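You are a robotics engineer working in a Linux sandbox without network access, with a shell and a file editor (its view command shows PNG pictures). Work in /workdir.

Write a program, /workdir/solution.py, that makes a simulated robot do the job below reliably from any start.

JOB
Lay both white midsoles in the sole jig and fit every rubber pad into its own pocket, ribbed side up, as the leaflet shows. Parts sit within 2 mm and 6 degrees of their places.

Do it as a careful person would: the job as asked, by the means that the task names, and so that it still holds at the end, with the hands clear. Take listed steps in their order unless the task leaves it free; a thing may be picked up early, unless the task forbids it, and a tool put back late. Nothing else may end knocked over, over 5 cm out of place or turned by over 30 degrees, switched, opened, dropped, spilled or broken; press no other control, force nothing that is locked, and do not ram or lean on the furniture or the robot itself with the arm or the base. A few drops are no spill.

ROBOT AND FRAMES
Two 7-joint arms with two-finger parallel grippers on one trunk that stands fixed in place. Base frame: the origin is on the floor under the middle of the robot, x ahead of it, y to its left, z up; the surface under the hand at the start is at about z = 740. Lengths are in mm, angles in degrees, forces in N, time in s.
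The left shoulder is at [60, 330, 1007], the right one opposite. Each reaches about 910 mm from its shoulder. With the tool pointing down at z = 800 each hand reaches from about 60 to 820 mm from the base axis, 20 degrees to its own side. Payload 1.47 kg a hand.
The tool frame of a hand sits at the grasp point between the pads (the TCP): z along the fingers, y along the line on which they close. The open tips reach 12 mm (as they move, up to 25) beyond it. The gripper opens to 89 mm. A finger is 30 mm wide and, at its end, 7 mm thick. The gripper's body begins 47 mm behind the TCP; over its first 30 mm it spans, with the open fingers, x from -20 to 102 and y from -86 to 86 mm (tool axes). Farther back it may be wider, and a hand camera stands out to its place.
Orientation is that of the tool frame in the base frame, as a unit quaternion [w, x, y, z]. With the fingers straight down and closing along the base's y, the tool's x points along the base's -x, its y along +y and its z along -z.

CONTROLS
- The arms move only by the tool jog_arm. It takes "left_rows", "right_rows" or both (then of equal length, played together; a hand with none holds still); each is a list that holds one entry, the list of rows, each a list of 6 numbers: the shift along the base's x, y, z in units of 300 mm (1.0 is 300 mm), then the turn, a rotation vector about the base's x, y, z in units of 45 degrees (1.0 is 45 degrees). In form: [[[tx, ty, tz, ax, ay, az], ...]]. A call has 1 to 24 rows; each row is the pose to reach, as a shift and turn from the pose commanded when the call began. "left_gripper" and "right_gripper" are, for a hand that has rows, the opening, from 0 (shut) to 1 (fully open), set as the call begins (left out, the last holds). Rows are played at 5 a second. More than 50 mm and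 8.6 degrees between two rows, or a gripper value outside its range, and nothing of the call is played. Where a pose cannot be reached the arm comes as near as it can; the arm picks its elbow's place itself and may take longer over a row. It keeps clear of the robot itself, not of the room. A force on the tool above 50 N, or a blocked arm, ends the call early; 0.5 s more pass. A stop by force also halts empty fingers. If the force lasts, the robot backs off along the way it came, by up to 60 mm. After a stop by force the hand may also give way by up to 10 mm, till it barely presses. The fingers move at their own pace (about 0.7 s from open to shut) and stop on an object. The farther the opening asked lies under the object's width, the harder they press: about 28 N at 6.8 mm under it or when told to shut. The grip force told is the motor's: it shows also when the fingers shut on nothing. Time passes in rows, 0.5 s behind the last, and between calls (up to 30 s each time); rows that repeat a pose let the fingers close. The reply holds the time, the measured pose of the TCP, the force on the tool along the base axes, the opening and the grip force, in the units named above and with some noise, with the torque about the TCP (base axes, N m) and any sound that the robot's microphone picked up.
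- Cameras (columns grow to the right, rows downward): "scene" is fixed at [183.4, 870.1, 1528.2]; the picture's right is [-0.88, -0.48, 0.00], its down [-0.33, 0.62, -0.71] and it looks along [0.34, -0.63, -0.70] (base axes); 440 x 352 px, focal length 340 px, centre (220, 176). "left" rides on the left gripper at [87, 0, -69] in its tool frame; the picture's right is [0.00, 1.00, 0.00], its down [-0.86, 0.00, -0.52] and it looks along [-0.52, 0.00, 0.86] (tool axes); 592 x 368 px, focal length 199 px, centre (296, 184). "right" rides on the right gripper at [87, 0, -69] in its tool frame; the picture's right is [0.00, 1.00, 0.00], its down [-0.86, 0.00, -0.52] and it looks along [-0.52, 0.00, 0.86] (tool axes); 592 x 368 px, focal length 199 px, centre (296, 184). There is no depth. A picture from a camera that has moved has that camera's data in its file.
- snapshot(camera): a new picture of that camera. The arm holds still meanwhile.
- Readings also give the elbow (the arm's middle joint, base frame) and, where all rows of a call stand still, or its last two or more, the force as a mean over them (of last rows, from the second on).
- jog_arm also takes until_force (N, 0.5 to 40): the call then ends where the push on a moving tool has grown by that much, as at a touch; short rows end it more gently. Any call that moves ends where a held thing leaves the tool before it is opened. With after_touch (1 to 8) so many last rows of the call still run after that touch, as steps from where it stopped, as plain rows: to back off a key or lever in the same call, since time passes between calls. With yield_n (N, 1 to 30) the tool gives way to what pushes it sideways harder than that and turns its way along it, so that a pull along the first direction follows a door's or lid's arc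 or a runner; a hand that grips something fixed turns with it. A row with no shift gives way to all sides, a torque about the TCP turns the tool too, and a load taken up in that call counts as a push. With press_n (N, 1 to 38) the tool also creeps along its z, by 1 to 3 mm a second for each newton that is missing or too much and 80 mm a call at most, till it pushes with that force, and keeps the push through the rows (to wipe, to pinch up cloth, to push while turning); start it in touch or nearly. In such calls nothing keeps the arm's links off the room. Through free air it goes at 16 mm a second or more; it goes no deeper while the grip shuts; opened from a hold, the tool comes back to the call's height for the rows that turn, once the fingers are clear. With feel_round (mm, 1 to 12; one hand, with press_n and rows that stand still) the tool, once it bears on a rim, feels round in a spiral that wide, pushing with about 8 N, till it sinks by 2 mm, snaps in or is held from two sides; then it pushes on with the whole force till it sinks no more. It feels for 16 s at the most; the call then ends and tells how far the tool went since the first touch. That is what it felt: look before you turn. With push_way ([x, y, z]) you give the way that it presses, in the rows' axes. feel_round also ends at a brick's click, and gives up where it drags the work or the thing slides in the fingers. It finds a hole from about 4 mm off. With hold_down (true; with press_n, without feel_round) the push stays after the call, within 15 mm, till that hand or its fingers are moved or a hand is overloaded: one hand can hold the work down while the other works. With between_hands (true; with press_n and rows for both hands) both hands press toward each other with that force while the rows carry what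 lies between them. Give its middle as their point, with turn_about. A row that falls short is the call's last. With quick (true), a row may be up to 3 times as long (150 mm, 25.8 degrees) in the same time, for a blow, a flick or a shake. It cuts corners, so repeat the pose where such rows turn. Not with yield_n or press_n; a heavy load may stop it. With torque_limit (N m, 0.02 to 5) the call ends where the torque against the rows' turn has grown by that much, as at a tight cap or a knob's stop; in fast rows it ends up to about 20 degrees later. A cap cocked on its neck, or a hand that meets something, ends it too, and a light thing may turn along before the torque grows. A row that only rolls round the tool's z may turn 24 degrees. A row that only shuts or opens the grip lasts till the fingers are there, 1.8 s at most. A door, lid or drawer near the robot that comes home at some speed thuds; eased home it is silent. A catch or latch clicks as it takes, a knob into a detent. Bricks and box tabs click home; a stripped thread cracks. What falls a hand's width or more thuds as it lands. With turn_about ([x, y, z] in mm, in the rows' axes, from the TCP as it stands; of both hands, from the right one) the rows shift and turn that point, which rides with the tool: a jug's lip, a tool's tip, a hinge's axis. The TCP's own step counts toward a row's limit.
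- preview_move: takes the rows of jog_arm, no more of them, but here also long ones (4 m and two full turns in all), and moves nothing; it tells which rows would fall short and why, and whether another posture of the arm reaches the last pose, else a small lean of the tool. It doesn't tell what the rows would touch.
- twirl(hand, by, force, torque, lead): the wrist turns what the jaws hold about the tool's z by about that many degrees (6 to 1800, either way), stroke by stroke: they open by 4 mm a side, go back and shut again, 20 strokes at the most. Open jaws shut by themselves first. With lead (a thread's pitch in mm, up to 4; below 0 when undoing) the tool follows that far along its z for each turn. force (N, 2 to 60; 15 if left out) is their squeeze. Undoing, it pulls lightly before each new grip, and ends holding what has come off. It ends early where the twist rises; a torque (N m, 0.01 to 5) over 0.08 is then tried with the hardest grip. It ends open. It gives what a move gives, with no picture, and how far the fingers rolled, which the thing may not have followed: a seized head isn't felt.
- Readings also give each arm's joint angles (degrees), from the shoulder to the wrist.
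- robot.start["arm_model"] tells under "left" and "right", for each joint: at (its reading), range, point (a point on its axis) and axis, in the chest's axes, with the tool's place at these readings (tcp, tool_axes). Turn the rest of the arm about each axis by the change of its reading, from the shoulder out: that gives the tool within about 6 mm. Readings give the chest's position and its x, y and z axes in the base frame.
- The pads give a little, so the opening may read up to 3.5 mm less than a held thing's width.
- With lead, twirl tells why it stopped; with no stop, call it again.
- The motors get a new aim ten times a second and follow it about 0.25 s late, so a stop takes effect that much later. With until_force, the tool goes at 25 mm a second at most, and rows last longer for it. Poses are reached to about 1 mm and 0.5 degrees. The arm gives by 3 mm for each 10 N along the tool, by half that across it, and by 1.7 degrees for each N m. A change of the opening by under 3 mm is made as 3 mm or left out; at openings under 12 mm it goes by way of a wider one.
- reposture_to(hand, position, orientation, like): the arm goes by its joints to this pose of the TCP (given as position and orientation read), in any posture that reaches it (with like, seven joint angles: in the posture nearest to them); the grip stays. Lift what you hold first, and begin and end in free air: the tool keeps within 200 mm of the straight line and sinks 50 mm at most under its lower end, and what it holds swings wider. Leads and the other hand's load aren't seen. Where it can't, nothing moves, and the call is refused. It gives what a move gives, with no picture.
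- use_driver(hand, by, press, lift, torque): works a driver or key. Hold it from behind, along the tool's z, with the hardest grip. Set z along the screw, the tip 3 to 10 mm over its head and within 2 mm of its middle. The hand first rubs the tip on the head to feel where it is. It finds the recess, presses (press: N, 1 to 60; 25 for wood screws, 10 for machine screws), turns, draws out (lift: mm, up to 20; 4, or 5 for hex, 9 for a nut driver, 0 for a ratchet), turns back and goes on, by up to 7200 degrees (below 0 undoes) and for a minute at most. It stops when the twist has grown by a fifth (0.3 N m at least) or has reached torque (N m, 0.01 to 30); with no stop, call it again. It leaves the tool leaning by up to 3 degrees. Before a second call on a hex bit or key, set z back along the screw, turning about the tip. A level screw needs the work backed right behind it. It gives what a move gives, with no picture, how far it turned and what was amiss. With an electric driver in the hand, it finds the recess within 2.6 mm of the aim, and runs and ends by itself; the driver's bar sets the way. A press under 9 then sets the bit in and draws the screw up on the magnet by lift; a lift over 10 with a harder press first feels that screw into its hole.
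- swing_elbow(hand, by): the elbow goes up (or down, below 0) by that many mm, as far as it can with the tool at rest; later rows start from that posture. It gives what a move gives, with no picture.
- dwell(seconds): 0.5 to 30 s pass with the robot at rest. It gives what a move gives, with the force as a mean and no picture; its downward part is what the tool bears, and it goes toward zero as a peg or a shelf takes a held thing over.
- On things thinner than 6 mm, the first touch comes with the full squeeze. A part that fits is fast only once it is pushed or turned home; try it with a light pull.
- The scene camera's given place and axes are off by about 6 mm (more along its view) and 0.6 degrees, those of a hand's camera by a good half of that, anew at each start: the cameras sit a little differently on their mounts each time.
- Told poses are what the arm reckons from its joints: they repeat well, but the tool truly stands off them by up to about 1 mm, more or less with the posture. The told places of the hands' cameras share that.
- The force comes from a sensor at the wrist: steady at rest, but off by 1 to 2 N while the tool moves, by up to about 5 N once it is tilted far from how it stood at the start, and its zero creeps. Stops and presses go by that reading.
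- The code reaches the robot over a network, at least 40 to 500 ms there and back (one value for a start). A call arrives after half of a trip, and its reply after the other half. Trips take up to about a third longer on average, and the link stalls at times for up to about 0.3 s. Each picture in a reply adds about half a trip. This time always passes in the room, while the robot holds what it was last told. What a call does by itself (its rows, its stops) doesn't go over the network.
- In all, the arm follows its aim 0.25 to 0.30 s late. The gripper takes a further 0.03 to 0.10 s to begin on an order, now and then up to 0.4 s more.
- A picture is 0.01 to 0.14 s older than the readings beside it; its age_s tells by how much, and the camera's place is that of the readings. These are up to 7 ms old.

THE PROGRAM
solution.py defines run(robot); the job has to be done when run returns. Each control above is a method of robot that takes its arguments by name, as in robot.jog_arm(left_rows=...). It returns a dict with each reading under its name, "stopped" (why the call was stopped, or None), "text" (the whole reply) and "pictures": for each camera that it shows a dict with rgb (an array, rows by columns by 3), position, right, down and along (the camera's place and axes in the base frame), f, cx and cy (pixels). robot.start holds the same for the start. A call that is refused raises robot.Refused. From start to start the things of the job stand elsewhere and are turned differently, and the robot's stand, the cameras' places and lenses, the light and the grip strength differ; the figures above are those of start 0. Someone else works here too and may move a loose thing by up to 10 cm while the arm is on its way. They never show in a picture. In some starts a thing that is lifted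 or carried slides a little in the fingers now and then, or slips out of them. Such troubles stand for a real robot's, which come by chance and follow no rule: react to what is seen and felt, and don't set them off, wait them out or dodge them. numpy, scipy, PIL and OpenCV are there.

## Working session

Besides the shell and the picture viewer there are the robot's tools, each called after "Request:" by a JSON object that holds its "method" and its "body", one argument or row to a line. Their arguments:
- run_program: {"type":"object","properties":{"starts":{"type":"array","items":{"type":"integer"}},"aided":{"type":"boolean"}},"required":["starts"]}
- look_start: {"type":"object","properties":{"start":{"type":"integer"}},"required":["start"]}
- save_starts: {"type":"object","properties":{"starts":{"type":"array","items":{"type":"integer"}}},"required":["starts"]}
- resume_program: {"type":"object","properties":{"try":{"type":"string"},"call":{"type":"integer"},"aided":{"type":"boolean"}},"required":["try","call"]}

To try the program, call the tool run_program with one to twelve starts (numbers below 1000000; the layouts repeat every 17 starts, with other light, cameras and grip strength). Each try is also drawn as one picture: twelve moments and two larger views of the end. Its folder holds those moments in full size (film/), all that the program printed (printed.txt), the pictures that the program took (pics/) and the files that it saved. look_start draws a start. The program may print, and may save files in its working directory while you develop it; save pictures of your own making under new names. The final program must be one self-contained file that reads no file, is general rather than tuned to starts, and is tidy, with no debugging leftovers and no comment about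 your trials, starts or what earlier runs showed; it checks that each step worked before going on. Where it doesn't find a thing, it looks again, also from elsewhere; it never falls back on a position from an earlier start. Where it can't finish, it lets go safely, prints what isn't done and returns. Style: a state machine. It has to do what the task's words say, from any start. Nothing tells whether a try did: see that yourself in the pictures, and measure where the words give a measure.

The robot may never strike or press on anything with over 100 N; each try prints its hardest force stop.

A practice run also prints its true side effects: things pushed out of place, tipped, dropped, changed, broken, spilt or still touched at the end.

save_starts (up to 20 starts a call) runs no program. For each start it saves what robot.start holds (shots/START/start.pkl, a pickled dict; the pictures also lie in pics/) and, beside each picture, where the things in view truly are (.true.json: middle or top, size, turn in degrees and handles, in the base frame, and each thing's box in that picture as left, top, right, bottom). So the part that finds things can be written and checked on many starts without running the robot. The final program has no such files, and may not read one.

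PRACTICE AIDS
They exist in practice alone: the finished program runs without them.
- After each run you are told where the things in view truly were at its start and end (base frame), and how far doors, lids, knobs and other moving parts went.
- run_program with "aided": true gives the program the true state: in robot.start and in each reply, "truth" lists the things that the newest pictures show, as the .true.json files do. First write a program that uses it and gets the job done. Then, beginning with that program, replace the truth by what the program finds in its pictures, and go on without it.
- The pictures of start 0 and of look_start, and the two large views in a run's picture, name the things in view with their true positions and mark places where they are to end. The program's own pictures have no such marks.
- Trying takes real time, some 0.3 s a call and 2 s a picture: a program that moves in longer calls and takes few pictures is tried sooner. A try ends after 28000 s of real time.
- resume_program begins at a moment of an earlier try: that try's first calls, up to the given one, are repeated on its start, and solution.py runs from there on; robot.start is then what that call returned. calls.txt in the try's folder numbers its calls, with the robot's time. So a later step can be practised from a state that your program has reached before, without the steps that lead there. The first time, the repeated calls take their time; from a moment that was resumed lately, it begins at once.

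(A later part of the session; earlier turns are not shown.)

View /workdir/m1.png

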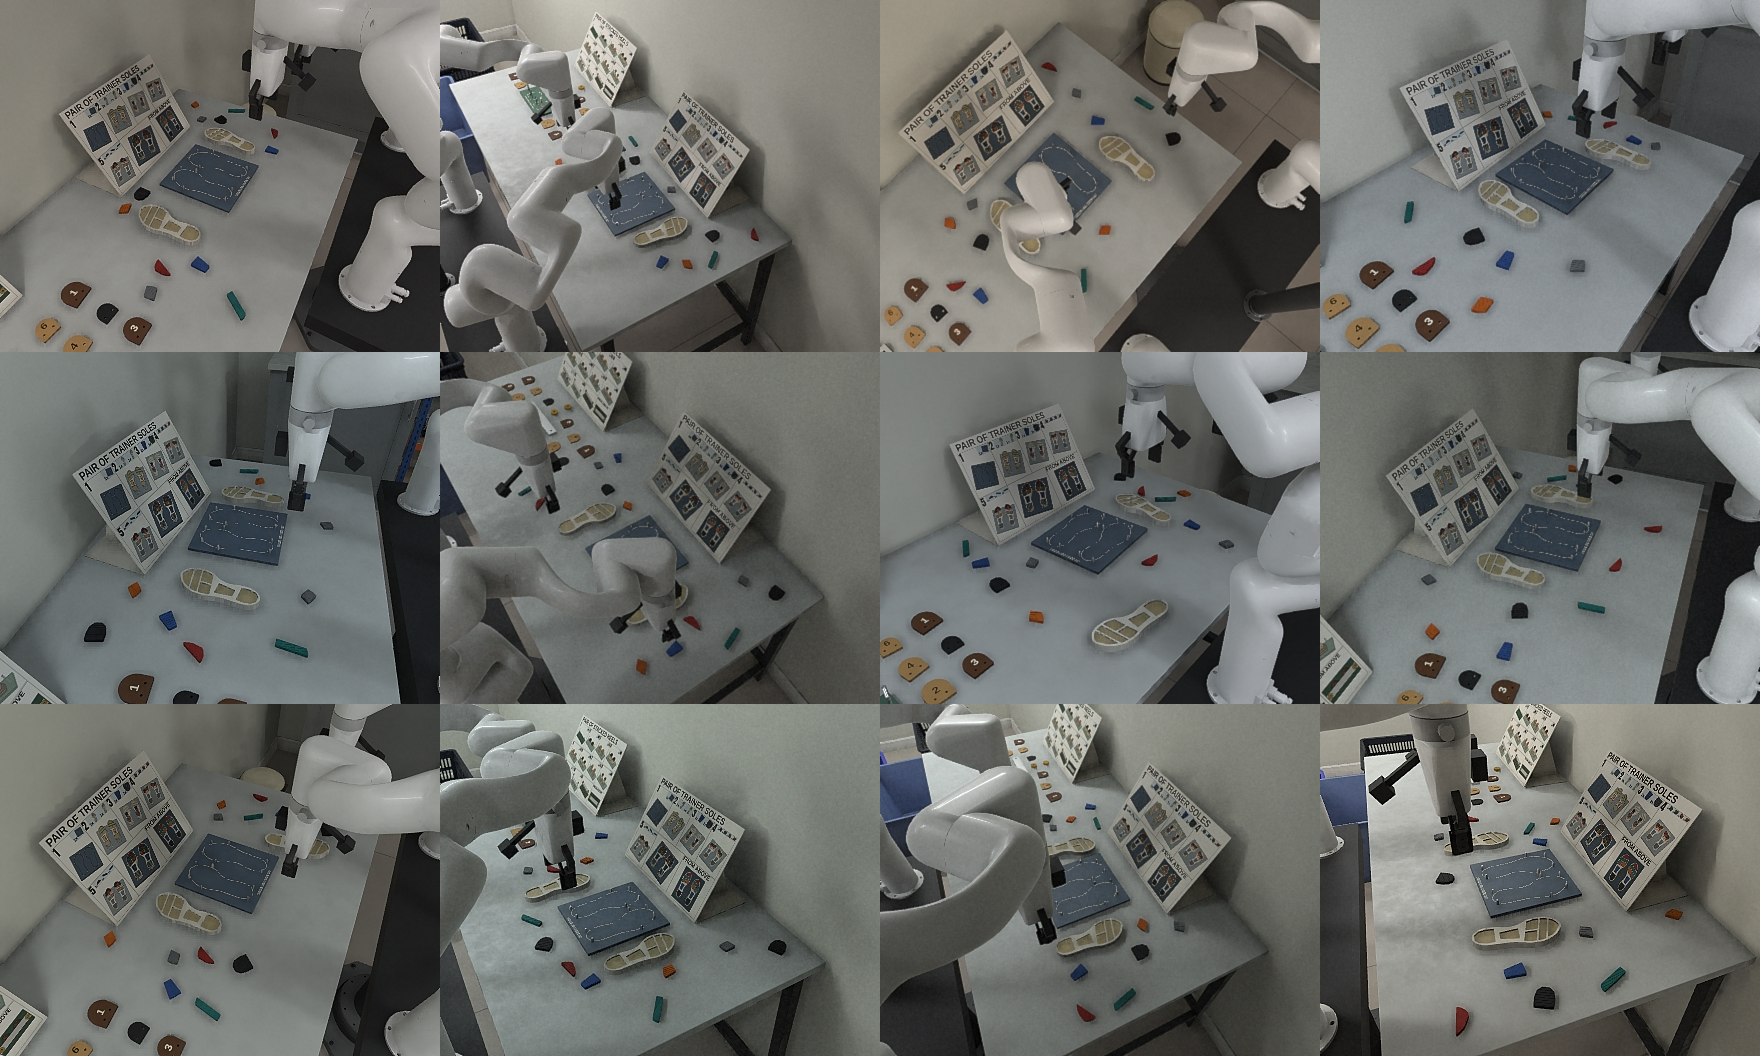

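View /workdir/m2.png

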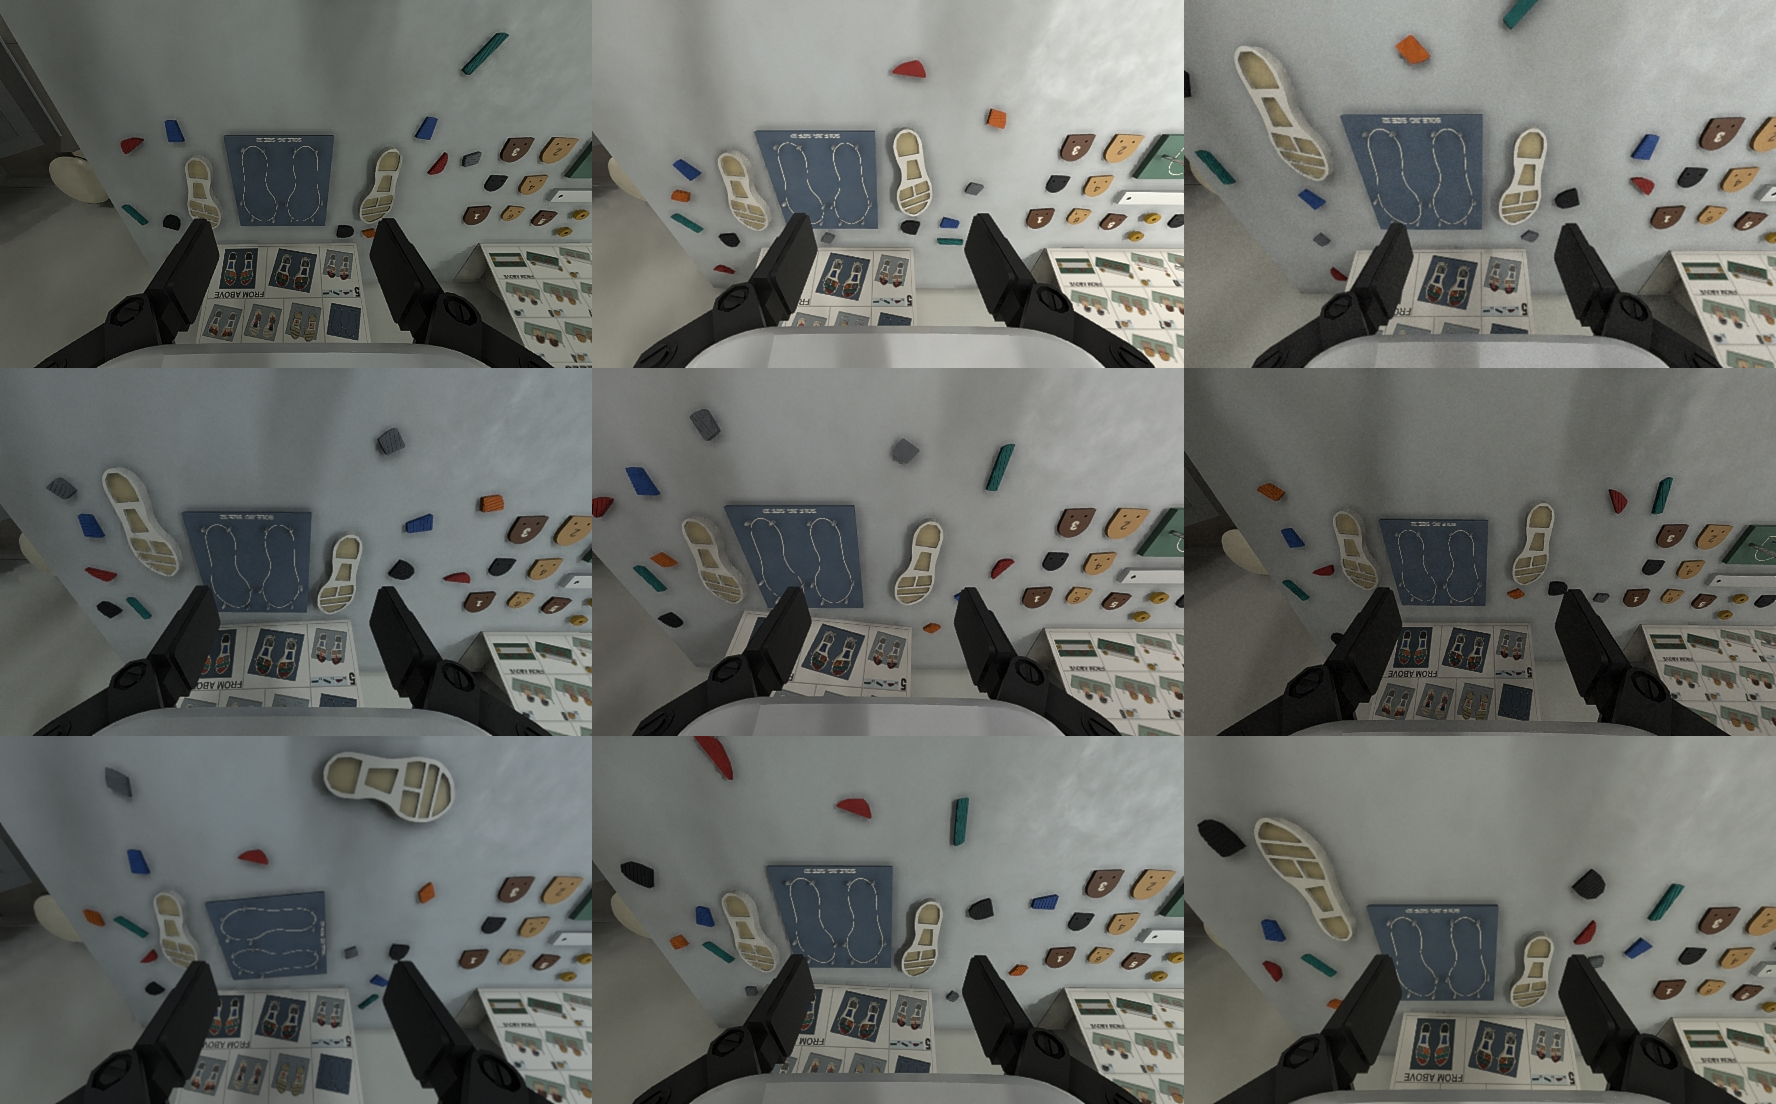

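```bash
cd /workdir; cat > lib0.py <<'E'
import numpy as np, pickle, time
from scipy.spatial.transform import Rotation as Rot

def qrot(q):
    return Rot.from_quat([q[1], q[2], q[3], q[0]])
DOWN = Rot.from_quat([0, 1, 0, 0])
def tool(yaw=0, pitch=0):
    """yaw about base z; pitch>0 swings the fingertips toward the heading"""
    return Rot.from_euler('z', yaw, degrees=True) * Rot.from_euler('y', -pitch, degrees=True) * DOWN

class Bot:
    def __init__(s, robot):
        s.r = robot; s.last = robot.start; s.log = []
    def pose(s, h):
        return np.array(s.last[h + '_position'], float), qrot(s.last[h + '_orientation'])
    def rows(s, h, p, R, step=45, turn=8):
        p0, R0 = s.pose(h)
        d = np.array(p, float) - p0
        rv = (R * R0.inv()).as_rotvec(degrees=True)
        n = int(max(1, np.ceil(np.linalg.norm(d) / step), np.ceil(np.linalg.norm(rv) / turn)))
        return [list(map(float, np.r_[d * k / n / 300, rv * k / n / 45])) for k in range(1, n + 1)]
    def move(s, h, p, R, grip=None, step=45, **kw):
        while True:
            rows = s.rows(h, p, R, step)
            a = {h + '_rows': [rows[:24]]}
            if grip is not None: a[h + '_gripper'] = float(grip)
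            s.last = s.r.jog_arm(**a, **kw)
            if len(rows) <= 24 or s.last['stopped']: return s.last
    def snap(s, h, tag=''):
        r = s.r.snapshot(camera=h)
        pic = r['pictures'][h]
        s.log.append(dict(tag=tag, hand=h, pic=pic, pose=(s.last[h+'_position'], s.last[h+'_orientation']) if h!='scene' else None, truth=r.get('truth'), width=s.last.get(h+'_gripper_width')))
        return pic
    def save(s, name='log.pkl'):
        pickle.dump(s.log, open(name, 'wb'))
E
cat lib0.py > solution.py; cat >> solution.py <<'E'

def run(robot):
    b = Bot(robot)
    print(robot.start.keys())
    r = b.move('right', [431, -300, 1030], tool())
    print(r.keys()); print(r['text']); print(r['pictures'].keys())
    r = b.move('left', [640, 160, 1010], tool(0, 20))
    print(r['text'])
    r = robot.snapshot(camera='left'); print(r.keys()); print(r['text'])
    b.snap('left', 'leaf0')
    for y in (60, 160, 260):
        r = b.move('left', [730, y, 960], tool(0, 15)); print(r['stopped'], r['left_position'])
        b.snap('left', 'leaf')
    for p in ([600,160,880],[560,160,820],[600,399,850],[560,399,800],[640,399,800]):
        r = b.move('left', [p[0],p[1],900], tool(0))
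        r = b.move('left', p, tool(0)); print(r['stopped'], r['left_position'], r['left_orientation'])
        b.snap('left', 'close')
    b.save()
E
```

```text
(no output)
```

Request:
{"method": "run_program", "body": {
  "starts": [0],
  "aided": true
}}

```text
start 0: the program ran to its end; ended at 28 s after 25 calls; force stops 0; side effects: none; picture: runs/003_start0/film.png
truly, at the start (base frame, mm): sole jig middle [590.0, 160.0, 753.0], turned -90.0 degrees; midsole middle [596.0, 399.0, 749.0], turned -91.0 degrees; heel pad middle [743.0, 335.0, 745.0], turned 177.0 degrees; arch plate middle [451.0, 467.0, 745.0], turned -98.0 degrees; inner ball pad middle [855.0, -191.0, 745.0], turned -113.0 degrees; outer ball pad middle [522.0, 590.0, 745.0], turned 97.0 degrees; flex pad middle [681.0, -231.0, 745.0], turned 11.0 degrees; toe pad middle [536.0, 523.0, 745.0], turned -37.0 degrees; midsole middle [615.0, -32.0, 749.0], turned -97.0 degrees; heel pad middle [706.0, -142.0, 745.0], turned -112.0 degrees; arch plate middle [457.0, -59.0, 745.0], turned -91.0 degrees; inner ball pad middle [750.0, 405.0, 745.0], turned 122.0 degrees; outer ball pad middle [778.0, -110.0, 745.0], turned 101.0 degrees; flex pad middle [322.0, 522.0, 745.0], turned 160.0 degrees; toe pad middle [485.0, -160.0, 745.0], turned 137.0 degrees
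truly, at the end (base frame, mm): sole jig middle [590.0, 160.0, 753.0], turned -90.0 degrees; midsole middle [596.0, 399.0, 749.0], turned -91.0 degrees; heel pad middle [743.0, 335.0, 745.0], turned 177.0 degrees; arch plate middle [451.0, 467.0, 745.0], turned -98.0 degrees; inner ball pad middle [855.0, -191.0, 745.0], turned -113.0 degrees; outer ball pad middle [522.0, 590.0, 745.0], turned 97.0 degrees; flex pad middle [681.0, -231.0, 745.0], turned 11.0 degrees; toe pad middle [536.0, 523.0, 745.0], turned -37.0 degrees; midsole middle [615.0, -32.0, 749.0], turned -97.0 degrees; heel pad middle [706.0, -142.0, 745.0], turned -112.0 degrees; arch plate middle [457.0, -59.0, 745.0], turned -91.0 degrees; inner ball pad middle [750.0, 405.0, 745.0], turned 122.0 degrees; outer ball pad middle [778.0, -110.0, 745.0], turned 101.0 degrees; flex pad middle [322.0, 522.0, 745.0], turned 160.0 degrees; toe pad middle [485.0, -160.0, 745.0], turned 137.0 degrees; heel lift middle [687.0, 678.0, 743.0], turned -85.0 degrees
'pictures', 'arm_model'])
dict_keys(['stopped', 'text', 't', 'left_position', 'left_orientation', 'left_wrist_force', 'left_wrist_torque', 'left_gripper_width', 'left_gripper_force', 'left_joint angles', 'left_elbow', 'right_position', 'right_orientation', 'right_wrist_force', 'right_wrist_torque', 'right_gripper_width', 'right_gripper_force', 'right_joint angles', 'right_elbow', "right joints allow a turn about the tool's z of", 'chest position', 'chest axes', 'truth', 'pictures'])
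t: 1.2
left_position: [420.3, 193.7, 1087.4]
left_orientation: [0.0, 0.0, 1.0, 0.0]
left_wrist_force: [0.2, 0.1, 0.1]
left_wrist_torque: [-0.01, 0.03, 0.0]
left_gripper_width: 88.9
left_gripper_force: 0.0
left_joint angles: [63.8, -22.8, -34.4, 115.1, -12.8, 84.1, -147.2]
left_elbow: [53.9, 408.9, 1294.0]
right_position: [431.3, -300.5, 1030.2]
right_orientation: [0.0, 0.001, 1.0, 0.002]
right_wrist_force: [0.1, 0.2, -0.4]
right_wrist_torque: [-0.04, 0.02, -0.02]
right_gripper_width: 88.9
right_gripper_force: 0.2
right_joint angles: [71.0, -38.0, -51.1, 125.4, -28.7, 81.7, -148.8]
right_elbow: [49.0, -489.0, 1257.9]
right joints allow a turn about the tool's z of: [350.0, -60.0]
chest position: [-0.1, -0.1, 1006.9]
chest axes: [[1.0, 0.0, 0.0], [0.0, 1.0, -0.0001], [0.0, 0.0001, 1.0]]
dict_keys([])
t: 3.9
left_position: [639.8, 160.0, 1010.8]
left_orientation: [0.174, 0.0, 0.985, -0.002]
left_wrist_force: [-0.1, -0.3, 0.2]
left_wrist_torque: [0.04, 0.01, 0.01]
left_gripper_width: 88.9
left_gripper_force: 0.0
left_joint angles: [56.4, 14.2, -42.2, 102.8, 5.5, 47.4, -166.3]
left_elbow: [150.1, 257.9, 1281.1]
right_position: [431.2, -299.7, 1029.9]
right_orientation: [0.0, 0.001, 1.0, 0.001]
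right_wrist_force: [0.0, -0.4, -0.3]
right_wrist_torque: [0.06, 0.0, 0.0]
right_gripper_width: 88.9
right_gripper_force: 0.1
right_joint angles: [71.1, -37.8, -51.0, 125.4, -28.7, 81.8, -148.6]
right_elbow: [48.9, -489.0, 1259.0]
left joints allow a turn about the tool's z of: [10.0, -360.0]
chest position: [-0.1, -0.2, 1006.9]
chest axes: [[1.0, 0.0, 0.0], [0.0, 1.0, 0.0], [0.0, 0.0, 1.0]]
dict_keys(['stopped', 'text', 'taken', 'truth', 'pictures'])
taken
None [729.9, 60.8, 958.9]
None [729.6, 158.1, 960.8]
None [731.2, 259.9, 958.1]
None [599.9, 160.4, 878.9] [-0.002, 0.0, 1.0, -0.001]
None [560.0, 160.2, 820.2] [0.0, 0.0, 1.0, -0.001]
None [599.3, 399.8, 850.6] [0.0, 0.0, 1.0, 0.001]
None [559.9, 399.4, 800.9] [-0.003, 0.0, 1.0, -0.001]
None [640.5, 397.7, 801.1] [0.003, 0.003, 1.0, 0.001]
```

```bash
cd /workdir; ls -R runs/003_start0 | head -60; cat runs/003_start0/calls.txt | head -30; python3 -c "
import pickle
from PIL import Image
L=pickle.load(open('runs/003_start0/log.pkl','rb'))
for i,l in enumerate(L):
    Image.fromarray(l['pic']['rgb']).save(f'v{i}.png')
    print(i,l['tag'],l['pose'],{k:v for k,v in l['pic'].items() if k!='rgb'})
W=Image.new('RGB',(592*2*2,368*2*2))
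for i in range(4):
    W.paste(Image.fromarray(L[i]['pic']['rgb']).rotate(180).resize((592*2,368*2),Image.LANCZOS),((i%2)*592*2,(i//2)*368*2))
W.save('m1.png')
print(L[4]['truth'])
"
```

```text
runs/003_start0:
calls.txt
film
film.png
log.pkl
pics
printed.txt
solution.py

runs/003_start0/film:
00_0s.png
01_0s.png
02_6s.png
03_6s.png
04_12s.png
05_12s.png
06_19s.png
07_19s.png
08_26s.png
09_26s.png
10_28s.png
11_28s.png

runs/003_start0/pics:
000_left.json
000_left.png
000_right.json
000_right.png
000_scene.json
000_scene.png
003_left.json
003_left.png
004_left.json
004_left.png
007_left.json
007_left.png
009_left.json
009_left.png
011_left.json
011_left.png
015_left.json
015_left.png
018_left.json
018_left.png
022_left.json
022_left.png
025_left.json
025_left.png
029_left.json
029_left.png
1 1.2 s jog_arm
2 3.9 s jog_arm
3 4.1 s snapshot
4 4.3 s snapshot
5 6.1 s jog_arm
6 6.3 s snapshot
7 7.7 s jog_arm
8 7.9 s snapshot
9 10.0 s jog_arm
10 10.2 s snapshot
11 11.8 s jog_arm
12 13.4 s jog_arm
13 13.6 s snapshot
14 14.9 s jog_arm
15 16.2 s jog_arm
16 16.4 s snapshot
17 19.1 s jog_arm
18 21.0 s jog_arm
19 21.2 s snapshot
20 22.4 s jog_arm
21 23.7 s jog_arm
22 23.9 s snapshot
23 26.0 s jog_arm
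24 28.1 s jog_arm
25 28.3 s snapshot
0 leaf0 ([639.8, 160.0, 1010.8], [0.174, 0.0, 0.985, -0.002]) {'position': array([ 534.7,  159.2, 1045.9]), 'right': array([ 4.0e-04,  1.0e+00, -2.6e-03]), 'down': array([0.6272, 0.0017, 0.7788]), 'along': array([ 0.7788, -0.0019, -0.6272]), 'f': 199.0, 'cx': 296.0, 'cy': 184.0, 'age_s': 0.046}
1 leaf ([729.9, 60.8, 958.9], [0.129, -0.001, 0.992, 0.004]) {'position': array([ 628.5,   58.9, 1004.2]), 'right': array([-0.0012,  1.    ,  0.007 ]), 'down': array([ 0.6937, -0.0043,  0.7203]), 'along': array([ 0.7203,  0.0057, -0.6937]), 'f': 199.0, 'cx': 296.0, 'cy': 184.0, 'age_s': 0.053}
2 leaf ([729.6, 158.1, 960.8], [0.131, 0.002, 0.991, -0.003]) {'position': array([ 628.7,  160.1, 1005.1]), 'right': array([ 4.0e-04,  1.0e+00, -1.4e-03]), 'down': array([0.69  , 0.0008, 0.7238]), 'along': array([ 0.7238, -0.0013, -0.69  ]), 'f': 199.0, 'cx': 296.0, 'cy': 184.0, 'age_s': 0.033}
3 leaf ([731.2, 259.9, 958.1], [0.131, 0.001, 0.991, 0.001]) {'position': array([ 629.7,  258.8, 1002.3]), 'right': array([9.0e-04, 1.0e+00, 2.6e-03]), 'down': array([ 0.6909, -0.0024,  0.723 ]), 'along': array([ 0.723 ,  0.0011, -0.6909]), 'f': 199.0, 'cx': 296.0, 'cy': 184.0, 'age_s': 0.029}
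4 close ([599.9, 160.4, 878.9], [-0.002, 0.0, 1.0, -0.001]) {'position': array([513.3, 159.7, 948.5]), 'right': array([-8.e-04,  1.e+00, -1.e-03]), 'down': array([0.8577, 0.0012, 0.5141]), 'along': array([ 5.141e-01, -4.000e-04, -8.577e-01]), 'f': 199.0, 'cx': 296.0, 'cy': 184.0, 'age_s': 0.025}
5 close ([560.0, 160.2, 820.2], [0.0, 0.0, 1.0, -0.001]) {'position': array([473.5, 159.9, 888.9]), 'right': array([ 1.0e-04,  1.0e+00, -1.7e-03]), 'down': array([8.555e-01, 8.000e-04, 5.177e-01]), 'along': array([ 0.5177, -0.0015, -0.8555]), 'f': 199.0, 'cx': 296.0, 'cy': 184.0, 'age_s': 0.042}
6 close ([599.3, 399.8, 850.6], [0.0, 0.0, 1.0, 0.001]) {'position': array([512.6, 398.8, 919.4]), 'right': array([3.0e-04, 1.0e+00, 2.1e-03]), 'down': array([ 0.8556, -0.0014,  0.5176]), 'along': array([ 0.5176,  0.0017, -0.8556]), 'f': 199.0, 'cx': 296.0, 'cy': 184.0, 'age_s': 0.051}
7 close ([559.9, 399.4, 800.9], [-0.003, 0.0, 1.0, -0.001]) {'position': array([473.4, 398.3, 870.3]), 'right': array([-1.4e-03,  1.0e+00, -2.0e-04]), 'down': array([0.8582, 0.0013, 0.5135]), 'along': array([ 5.135e-01,  6.000e-04, -8.582e-01]), 'f': 199.0, 'cx': 296.0, 'cy': 184.0, 'age_s': 0.028}
8 close ([640.5, 397.7, 801.1], [0.003, 0.003, 1.0, 0.001]) {'position': array([553.7, 397.1, 869.7]), 'right': array([0.0052, 1.    , 0.0019]), 'down': array([ 0.8533, -0.0055,  0.5215]), 'along': array([ 0.5215, -0.0011, -0.8533]), 'f': 199.0, 'cx': 296.0, 'cy': 184.0, 'age_s': 0.051}
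[{'name': 'sole jig', 'centre': [590.0, 160.0, 753.0], 'size': [230.0, 250.0, 26.0], 'yaw': -90.0, 'tilt': 0, 'foot_top_z': [740.0, 766.0]}, {'name': 'midsole', 'centre': [596.0, 399.0, 749.0], 'size': [80.0, 210.0, 18.0], 'yaw': -91.0, 'tilt': 0, 'foot_top_z': [740.0, 758.0]}, {'name': 'heel pad', 'centre': [743.0, 335.0, 745.0], 'size': [43.0, 46.0, 10.0], 'yaw': 177.0, 'tilt': 0, 'foot_top_z': [740.0, 750.0]}, {'name': 'arch plate', 'centre': [451.0, 467.0, 745.0], 'size': [31.0, 44.0, 10.0], 'yaw': -98.0, 'tilt': 0, 'foot_top_z': [740.0, 750.0]}, {'name': 'inner ball pad', 'centre': [855.0, -191.0, 745.0], 'size': [33.0, 35.0, 10.0], 'yaw': -113.0, 'tilt': 0, 'foot_top_z': [740.0, 750.0]}, {'name': 'outer ball pad', 'centre': [522.0, 590.0, 745.0], 'size': [31.0, 34.0, 10.0], 'yaw': 97.0, 'tilt': 0, 'foot_top_z': [740.0, 750.0]}, {'name': 'flex pad', 'centre': [681.0, -231.0, 745.0], 'size': [68.0, 32.0, 10.0], 'yaw': 11.0, 'tilt': 0, 'foot_top_z': [740.0, 750.0]}, {'name': 'toe pad', 'centre': [536.0, 523.0, 745.0], 'size': [55.0, 31.0, 10.0], 'yaw': -37.0, 'tilt': 0, 'foot_top_z': [740.0, 750.0]}, {'name': 'midsole', 'centre': [615.0, -32.0, 749.0], 'size': [80.0, 210.0, 18.0], 'yaw': -97.0, 'tilt': 0, 'foot_top_z': [740.0, 758.0]}, {'name': 'heel pad', 'centre': [706.0, -142.0, 745.0], 'size': [43.0, 46.0, 10.0], 'yaw': -112.0, 'tilt': 0, 'foot_top_z': [740.0, 750.0]}, {'name': 'arch plate', 'centre': [457.0, -59.0, 745.0], 'size': [31.0, 44.0, 10.0], 'yaw': -91.0, 'tilt': 0, 'foot_top_z': [740.0, 750.0]}, {'name': 'inner ball pad', 'centre': [750.0, 405.0, 745.0], 'size': [33.0, 35.0, 10.0], 'yaw': 122.0, 'tilt': 0, 'foot_top_z': [740.0, 750.0]}, {'name': 'outer ball pad', 'centre': [778.0, -110.0, 745.0], 'size': [31.0, 34.0, 10.0], 'yaw': 101.0, 'tilt': 0, 'foot_top_z':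 [740.0, 750.0]}, {'name': 'flex pad', 'centre': [322.0, 522.0, 745.0], 'size': [68.0, 32.0, 10.0], 'yaw': 160.0, 'tilt': 0, 'foot_top_z': [740.0, 750.0]}, {'name': 'toe pad', 'centre': [485.0, -160.0, 745.0], 'size': [55.0, 31.0, 10.0], 'yaw': 137.0, 'tilt': 0, 'foot_top_z': [740.0, 750.0]}, {'name': 'leaflet', 'centre': [888.0, 164.0, 873.0], 'size': [420.0, 193.0, 265.0], 'yaw': -89.0, 'tilt': 0, 'foot_top_z': [740.0, 1005.0]}]
```

View /workdir/runs/003_start0/film.png

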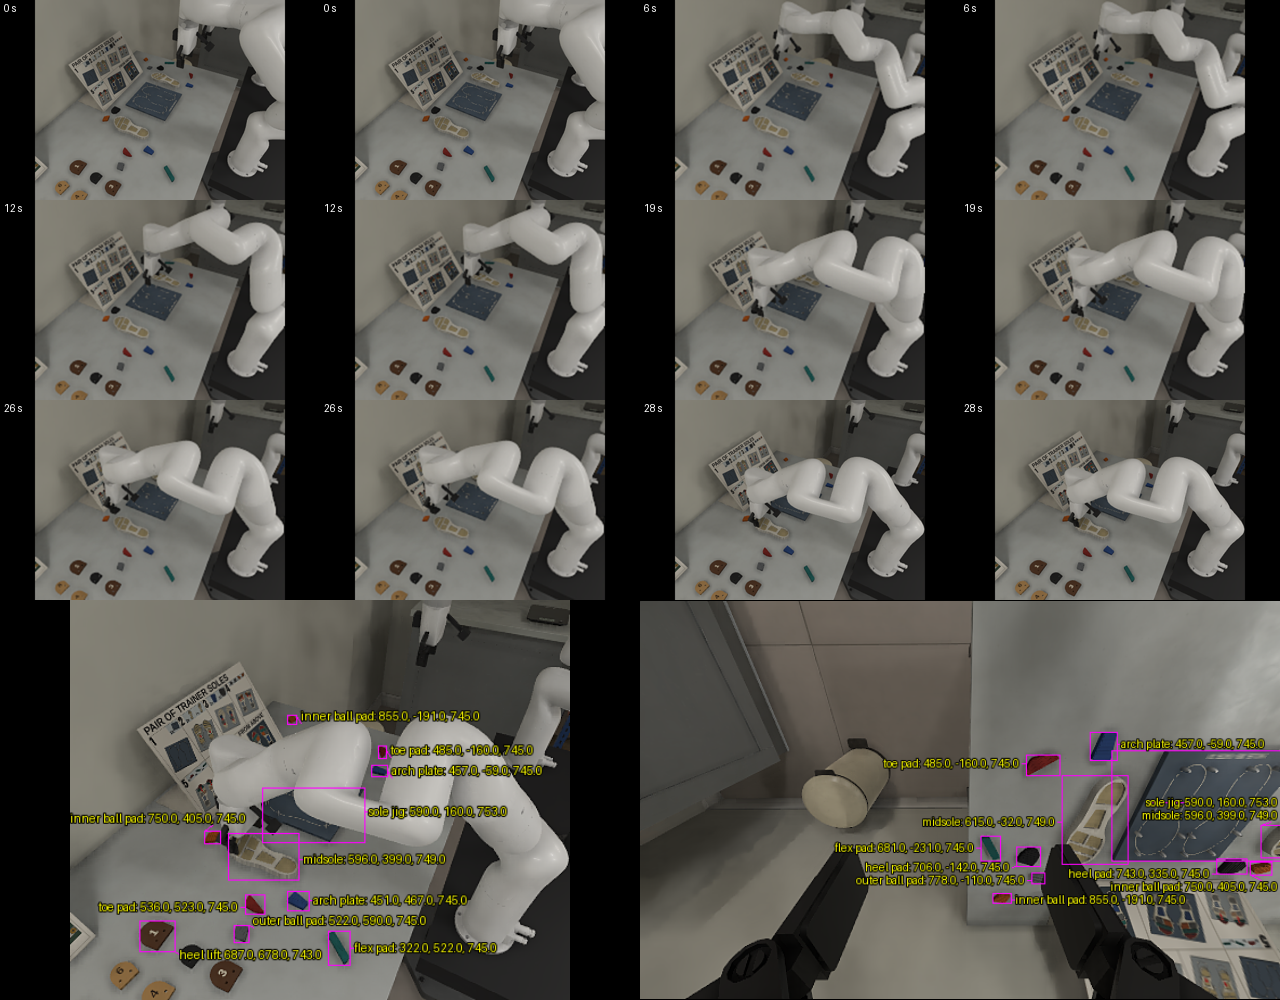

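View /workdir/m1.png

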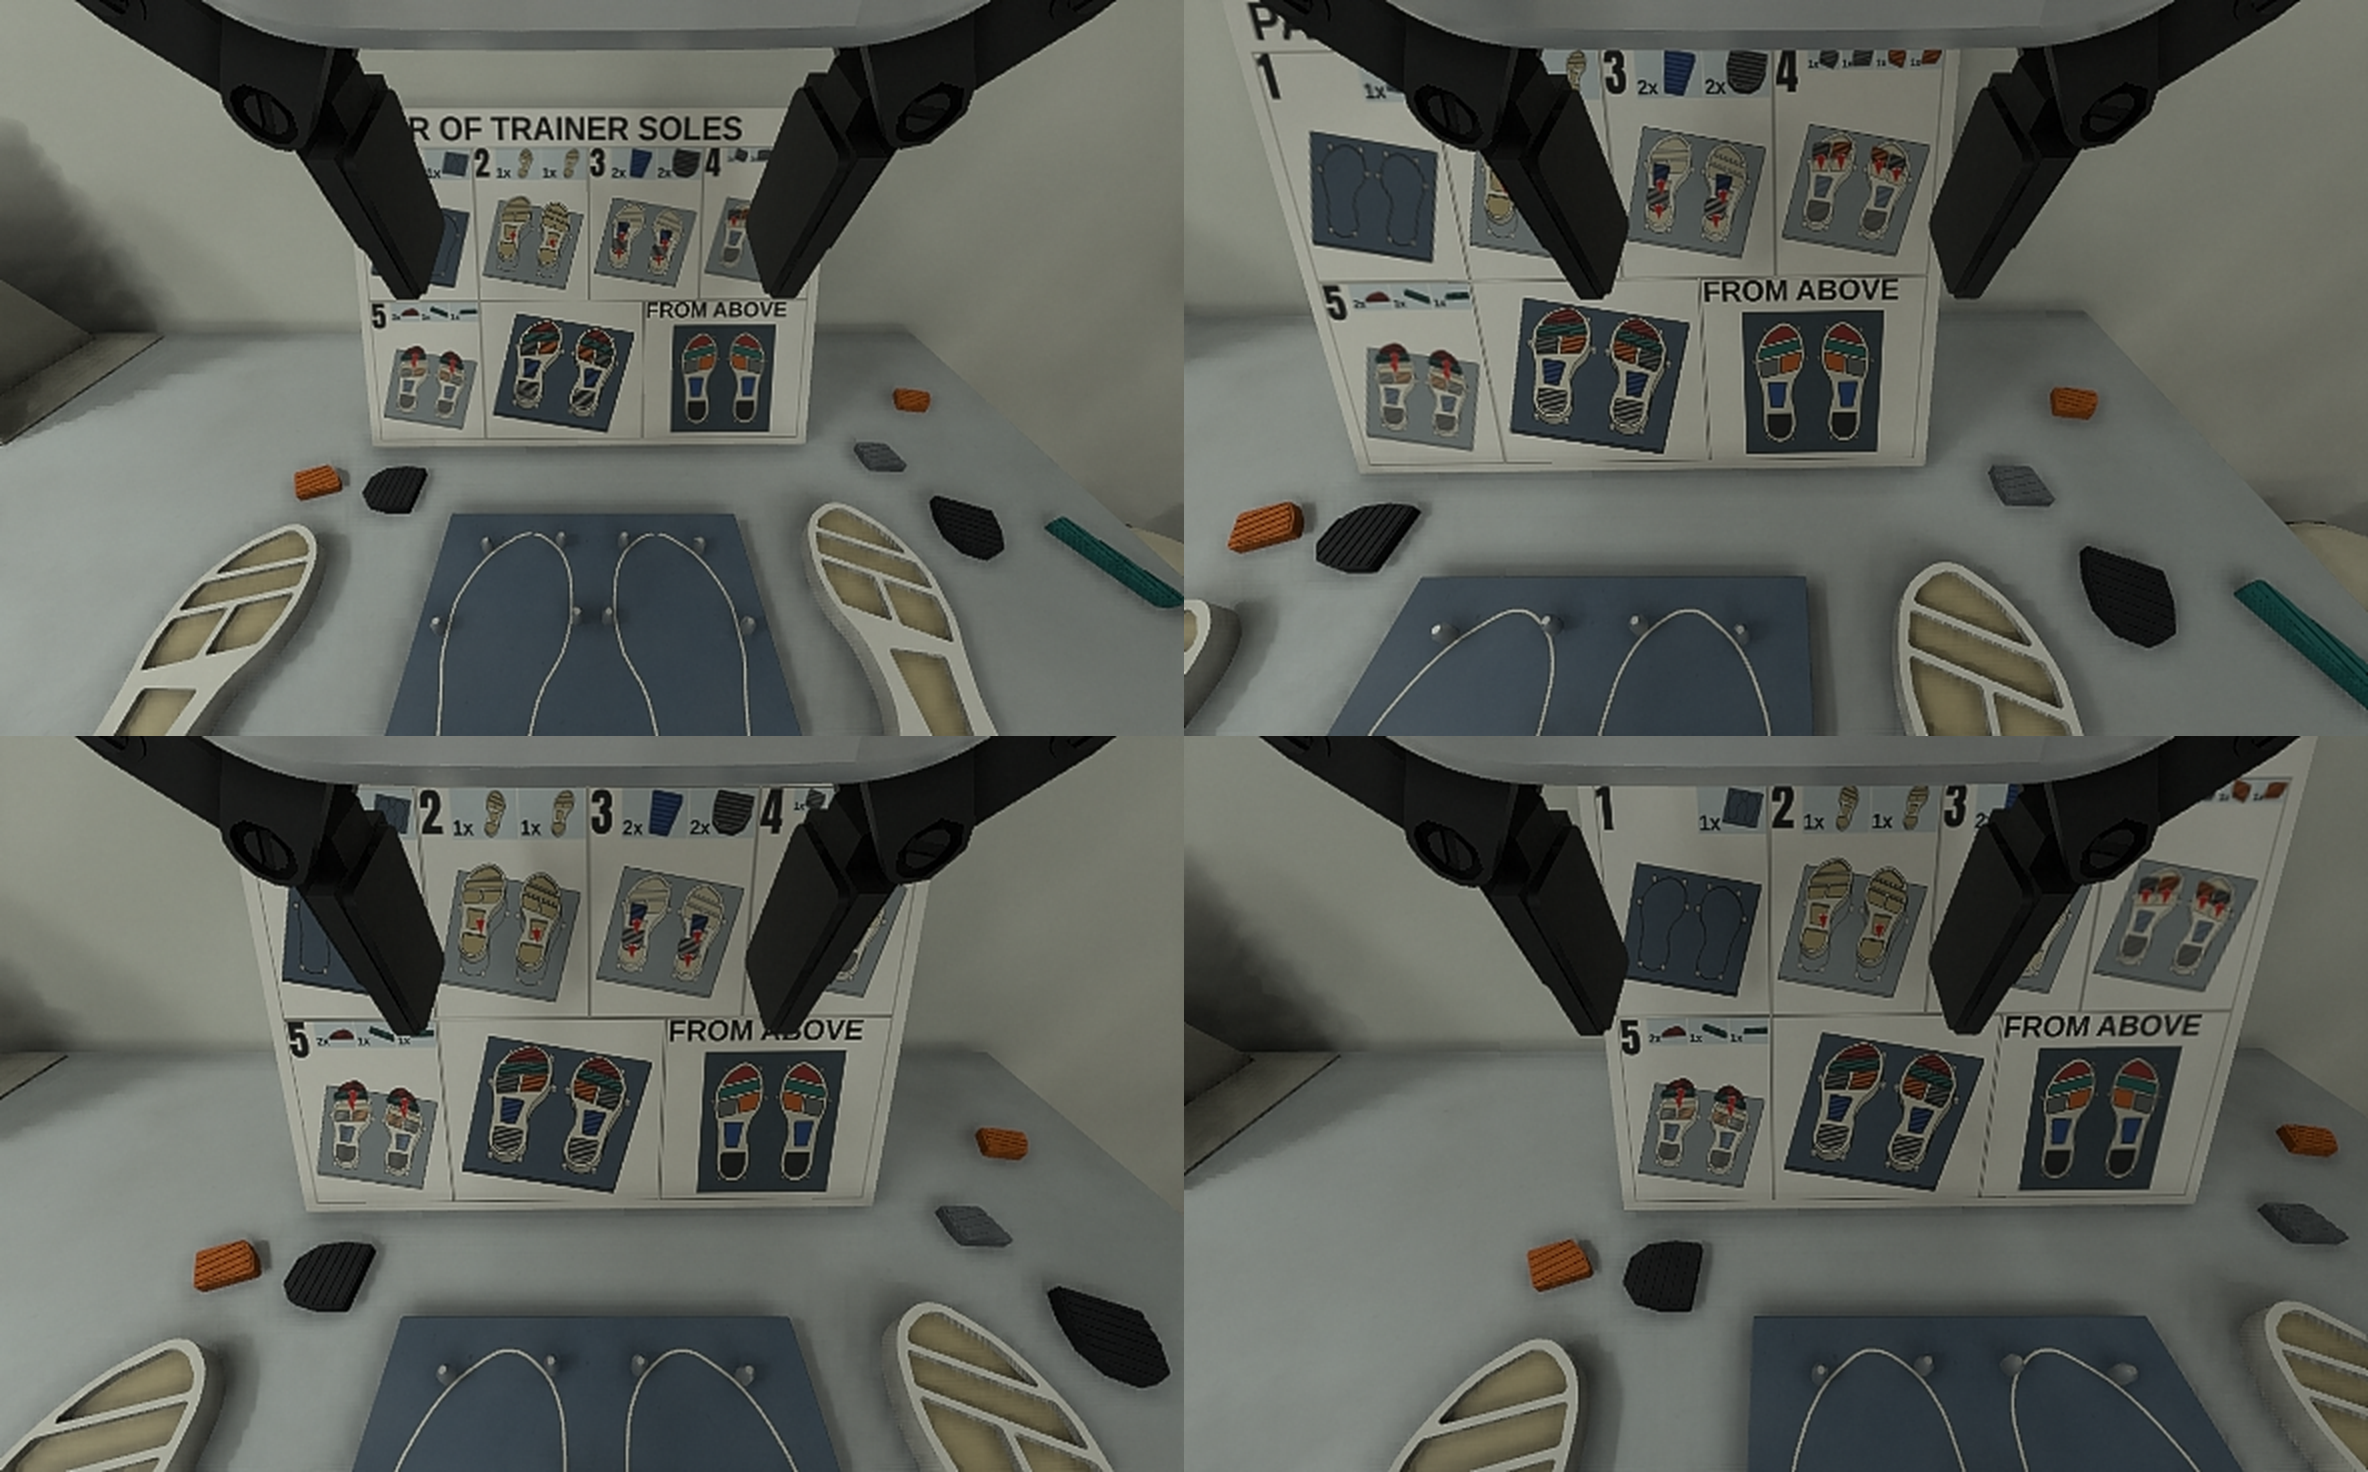

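```bash
cd /workdir; python3 -c "
import pickle
from PIL import Image
L=pickle.load(open('runs/003_start0/log.pkl','rb'))
W=Image.new('RGB',(888*2,552*2))
for j,i in enumerate([4,5,6,8]):
    W.paste(Image.fromarray(L[i]['pic']['rgb']).rotate(180).resize((888,552),Image.LANCZOS),((j%2)*888,(j//2)*552))
W.save('m2.png')
"
```

```text
(no output)
```

View /workdir/m2.png

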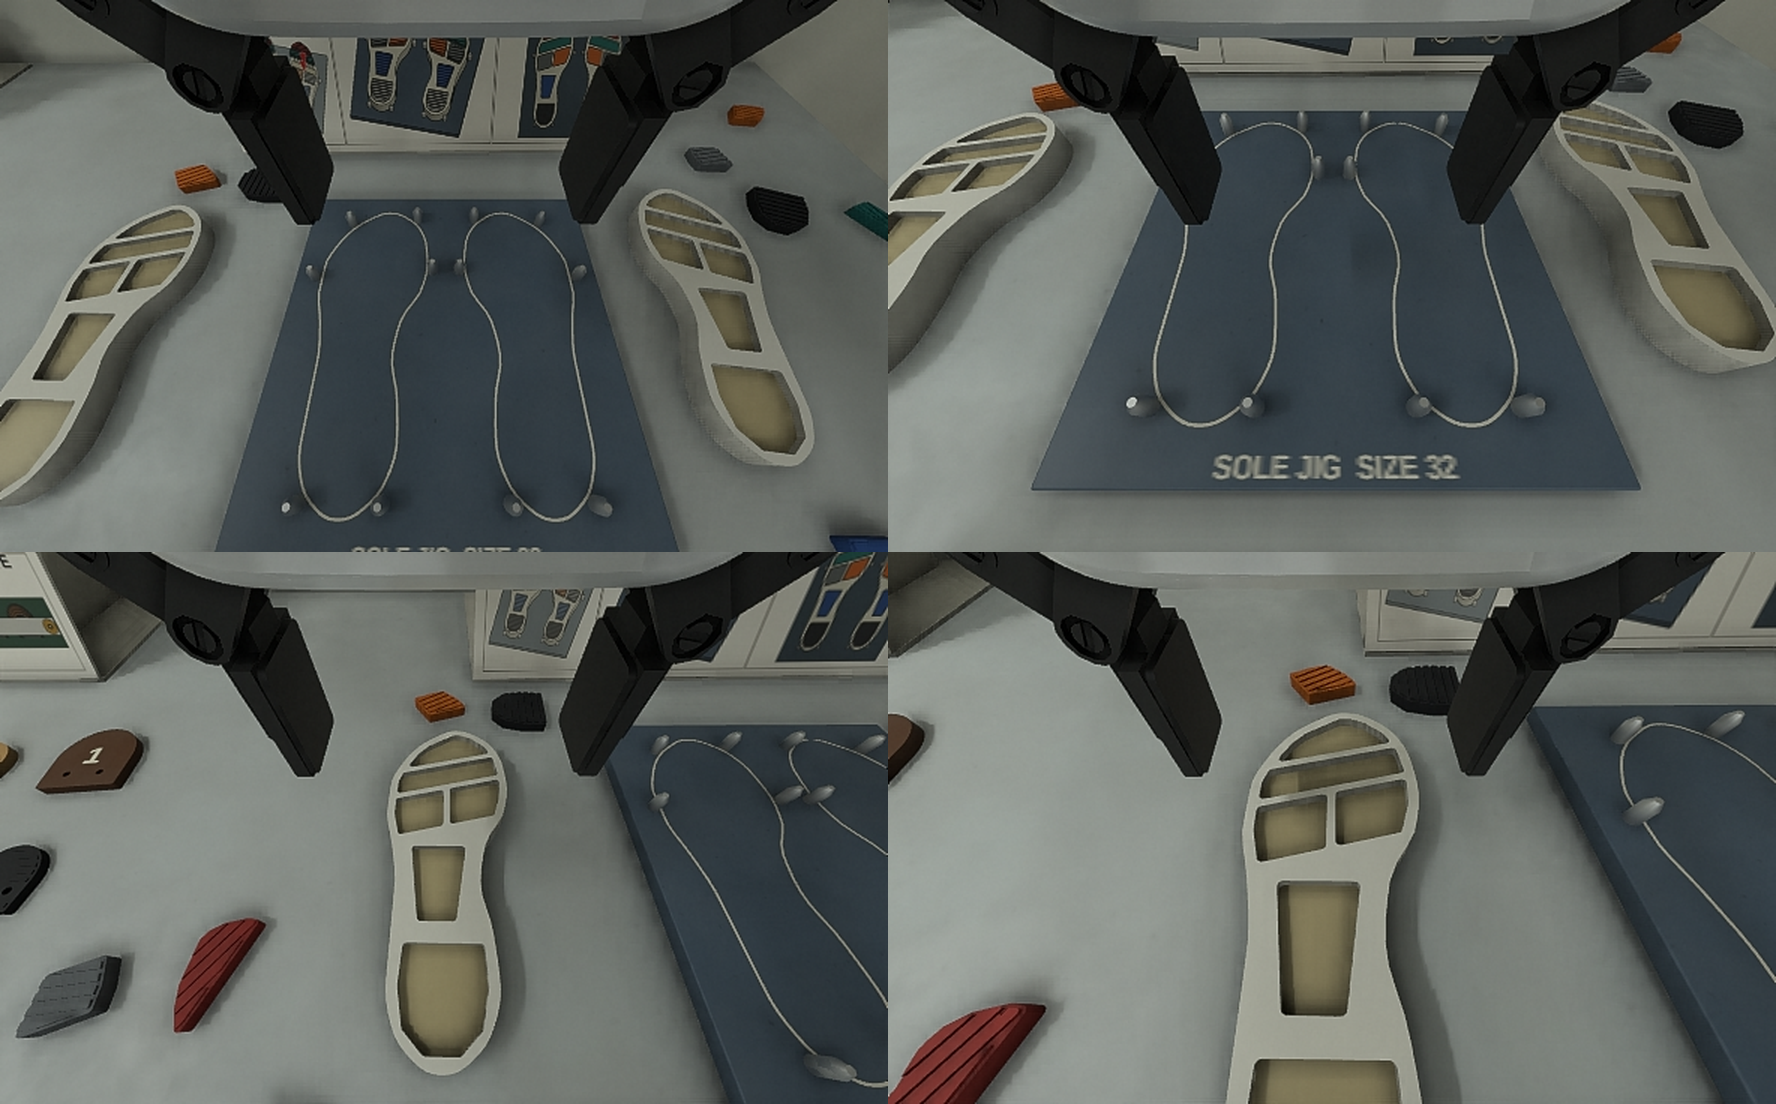

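```bash
cd /workdir; cat lib0.py > solution.py; cat >> solution.py <<'E'

def run(robot):
    b = Bot(robot)
    h='left'
    def show(tag):
        r=b.last
        print(tag, r['t'], r['stopped'], r[h+'_position'], r[h+'_orientation'], r[h+'_wrist_force'], r[h+'_gripper_width'], r[h+'_joint angles'])
    r = b.move('right', [400, -380, 1030], tool())
    r = b.move(h, [400, 200, 850], tool()); show('moved')
    for i in range(3):
        b.last = robot.dwell(seconds=0.5); show('dwell')
    # small steps
    for d in ([0.3,0,0],[0,0.3,0],[0,0,0.3],[-0.5,0,0],[0,-0.5,0],[0,0,-0.5]):
        b.last = robot.jog_arm(left_rows=[[[d[0]/300,d[1]/300,d[2]/300,0,0,0]]]); show('step %s'%d)
    # finger tips vs opening
    for g in (1.0,0.8,0.6,0.45,0.3,0.15,0.0):
        b.move(h,[400,200,775],tool(),grip=g); b.last=robot.dwell(seconds=1.0); show('above')
        b.move(h,[400,200,745],tool(),step=2,until_force=2); show('touch g=%s'%g)
        b.last=robot.dwell(seconds=0.5); show('   after')
    print(b.last['text'])
    for pitch in (10,20,30,45):
        b.move(h,[400,200,790],tool()); b.move(h,[400,200,775],tool(0,pitch),grip=0.4); b.last=robot.dwell(seconds=0.5)
        b.move(h,[400,200,740],tool(0,pitch),step=2,until_force=2); show('touch pitch=%s'%pitch)
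        b.last=robot.dwell(seconds=0.5); show('   after')
    b.move(h,[400,200,800],tool(0,45)); b.move(h,[400,200,800],tool(),grip=0)
    # heights
    for name,p in (('jig',[590,160]),('sole rib',[596,399]),):
        b.move(h,[b.pose(h)[0][0],b.pose(h)[0][1],830],tool())
        b.move(h,[p[0],p[1],830],tool(),grip=0); b.move(h,[p[0],p[1],790],tool());b.last=robot.dwell(seconds=0.5)
        b.move(h,[p[0],p[1],755],tool(),step=2,until_force=2); show('touch '+name)
        b.last=robot.dwell(seconds=0.5); show('   after')
    b.move(h,[596,399,800],tool()); b.move(h,[524,399,790],tool());b.last=robot.dwell(seconds=0.5)
    b.move(h,[524,399,755],tool(),step=2,until_force=2); show('touch heel pocket')
    b.last=robot.dwell(seconds=0.5); show('   after')
    b.move(h,[524,399,850],tool(),grip=1)
    # look at the right hand's fingers
    b.move('right',[450,-60,900],tool(0),grip=0.4)
    b.move(h,[450,160,930],tool(0))
    for rows in ([[0,0,0,0,0,1],[0,0,0,0,0,2]], [[0,0,0,0,0,-1],[0,0,0,0,0,-2]], [[1,0,0,0,0,0],[2,0,0,0,0,0]]):
        r=robot.preview_move(left_rows=[rows]); print({k:v for k,v in r.items()})
    b.snap(h,'fingers'); b.snap('scene')
    b.save()
E
```

```text
(no output)
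```

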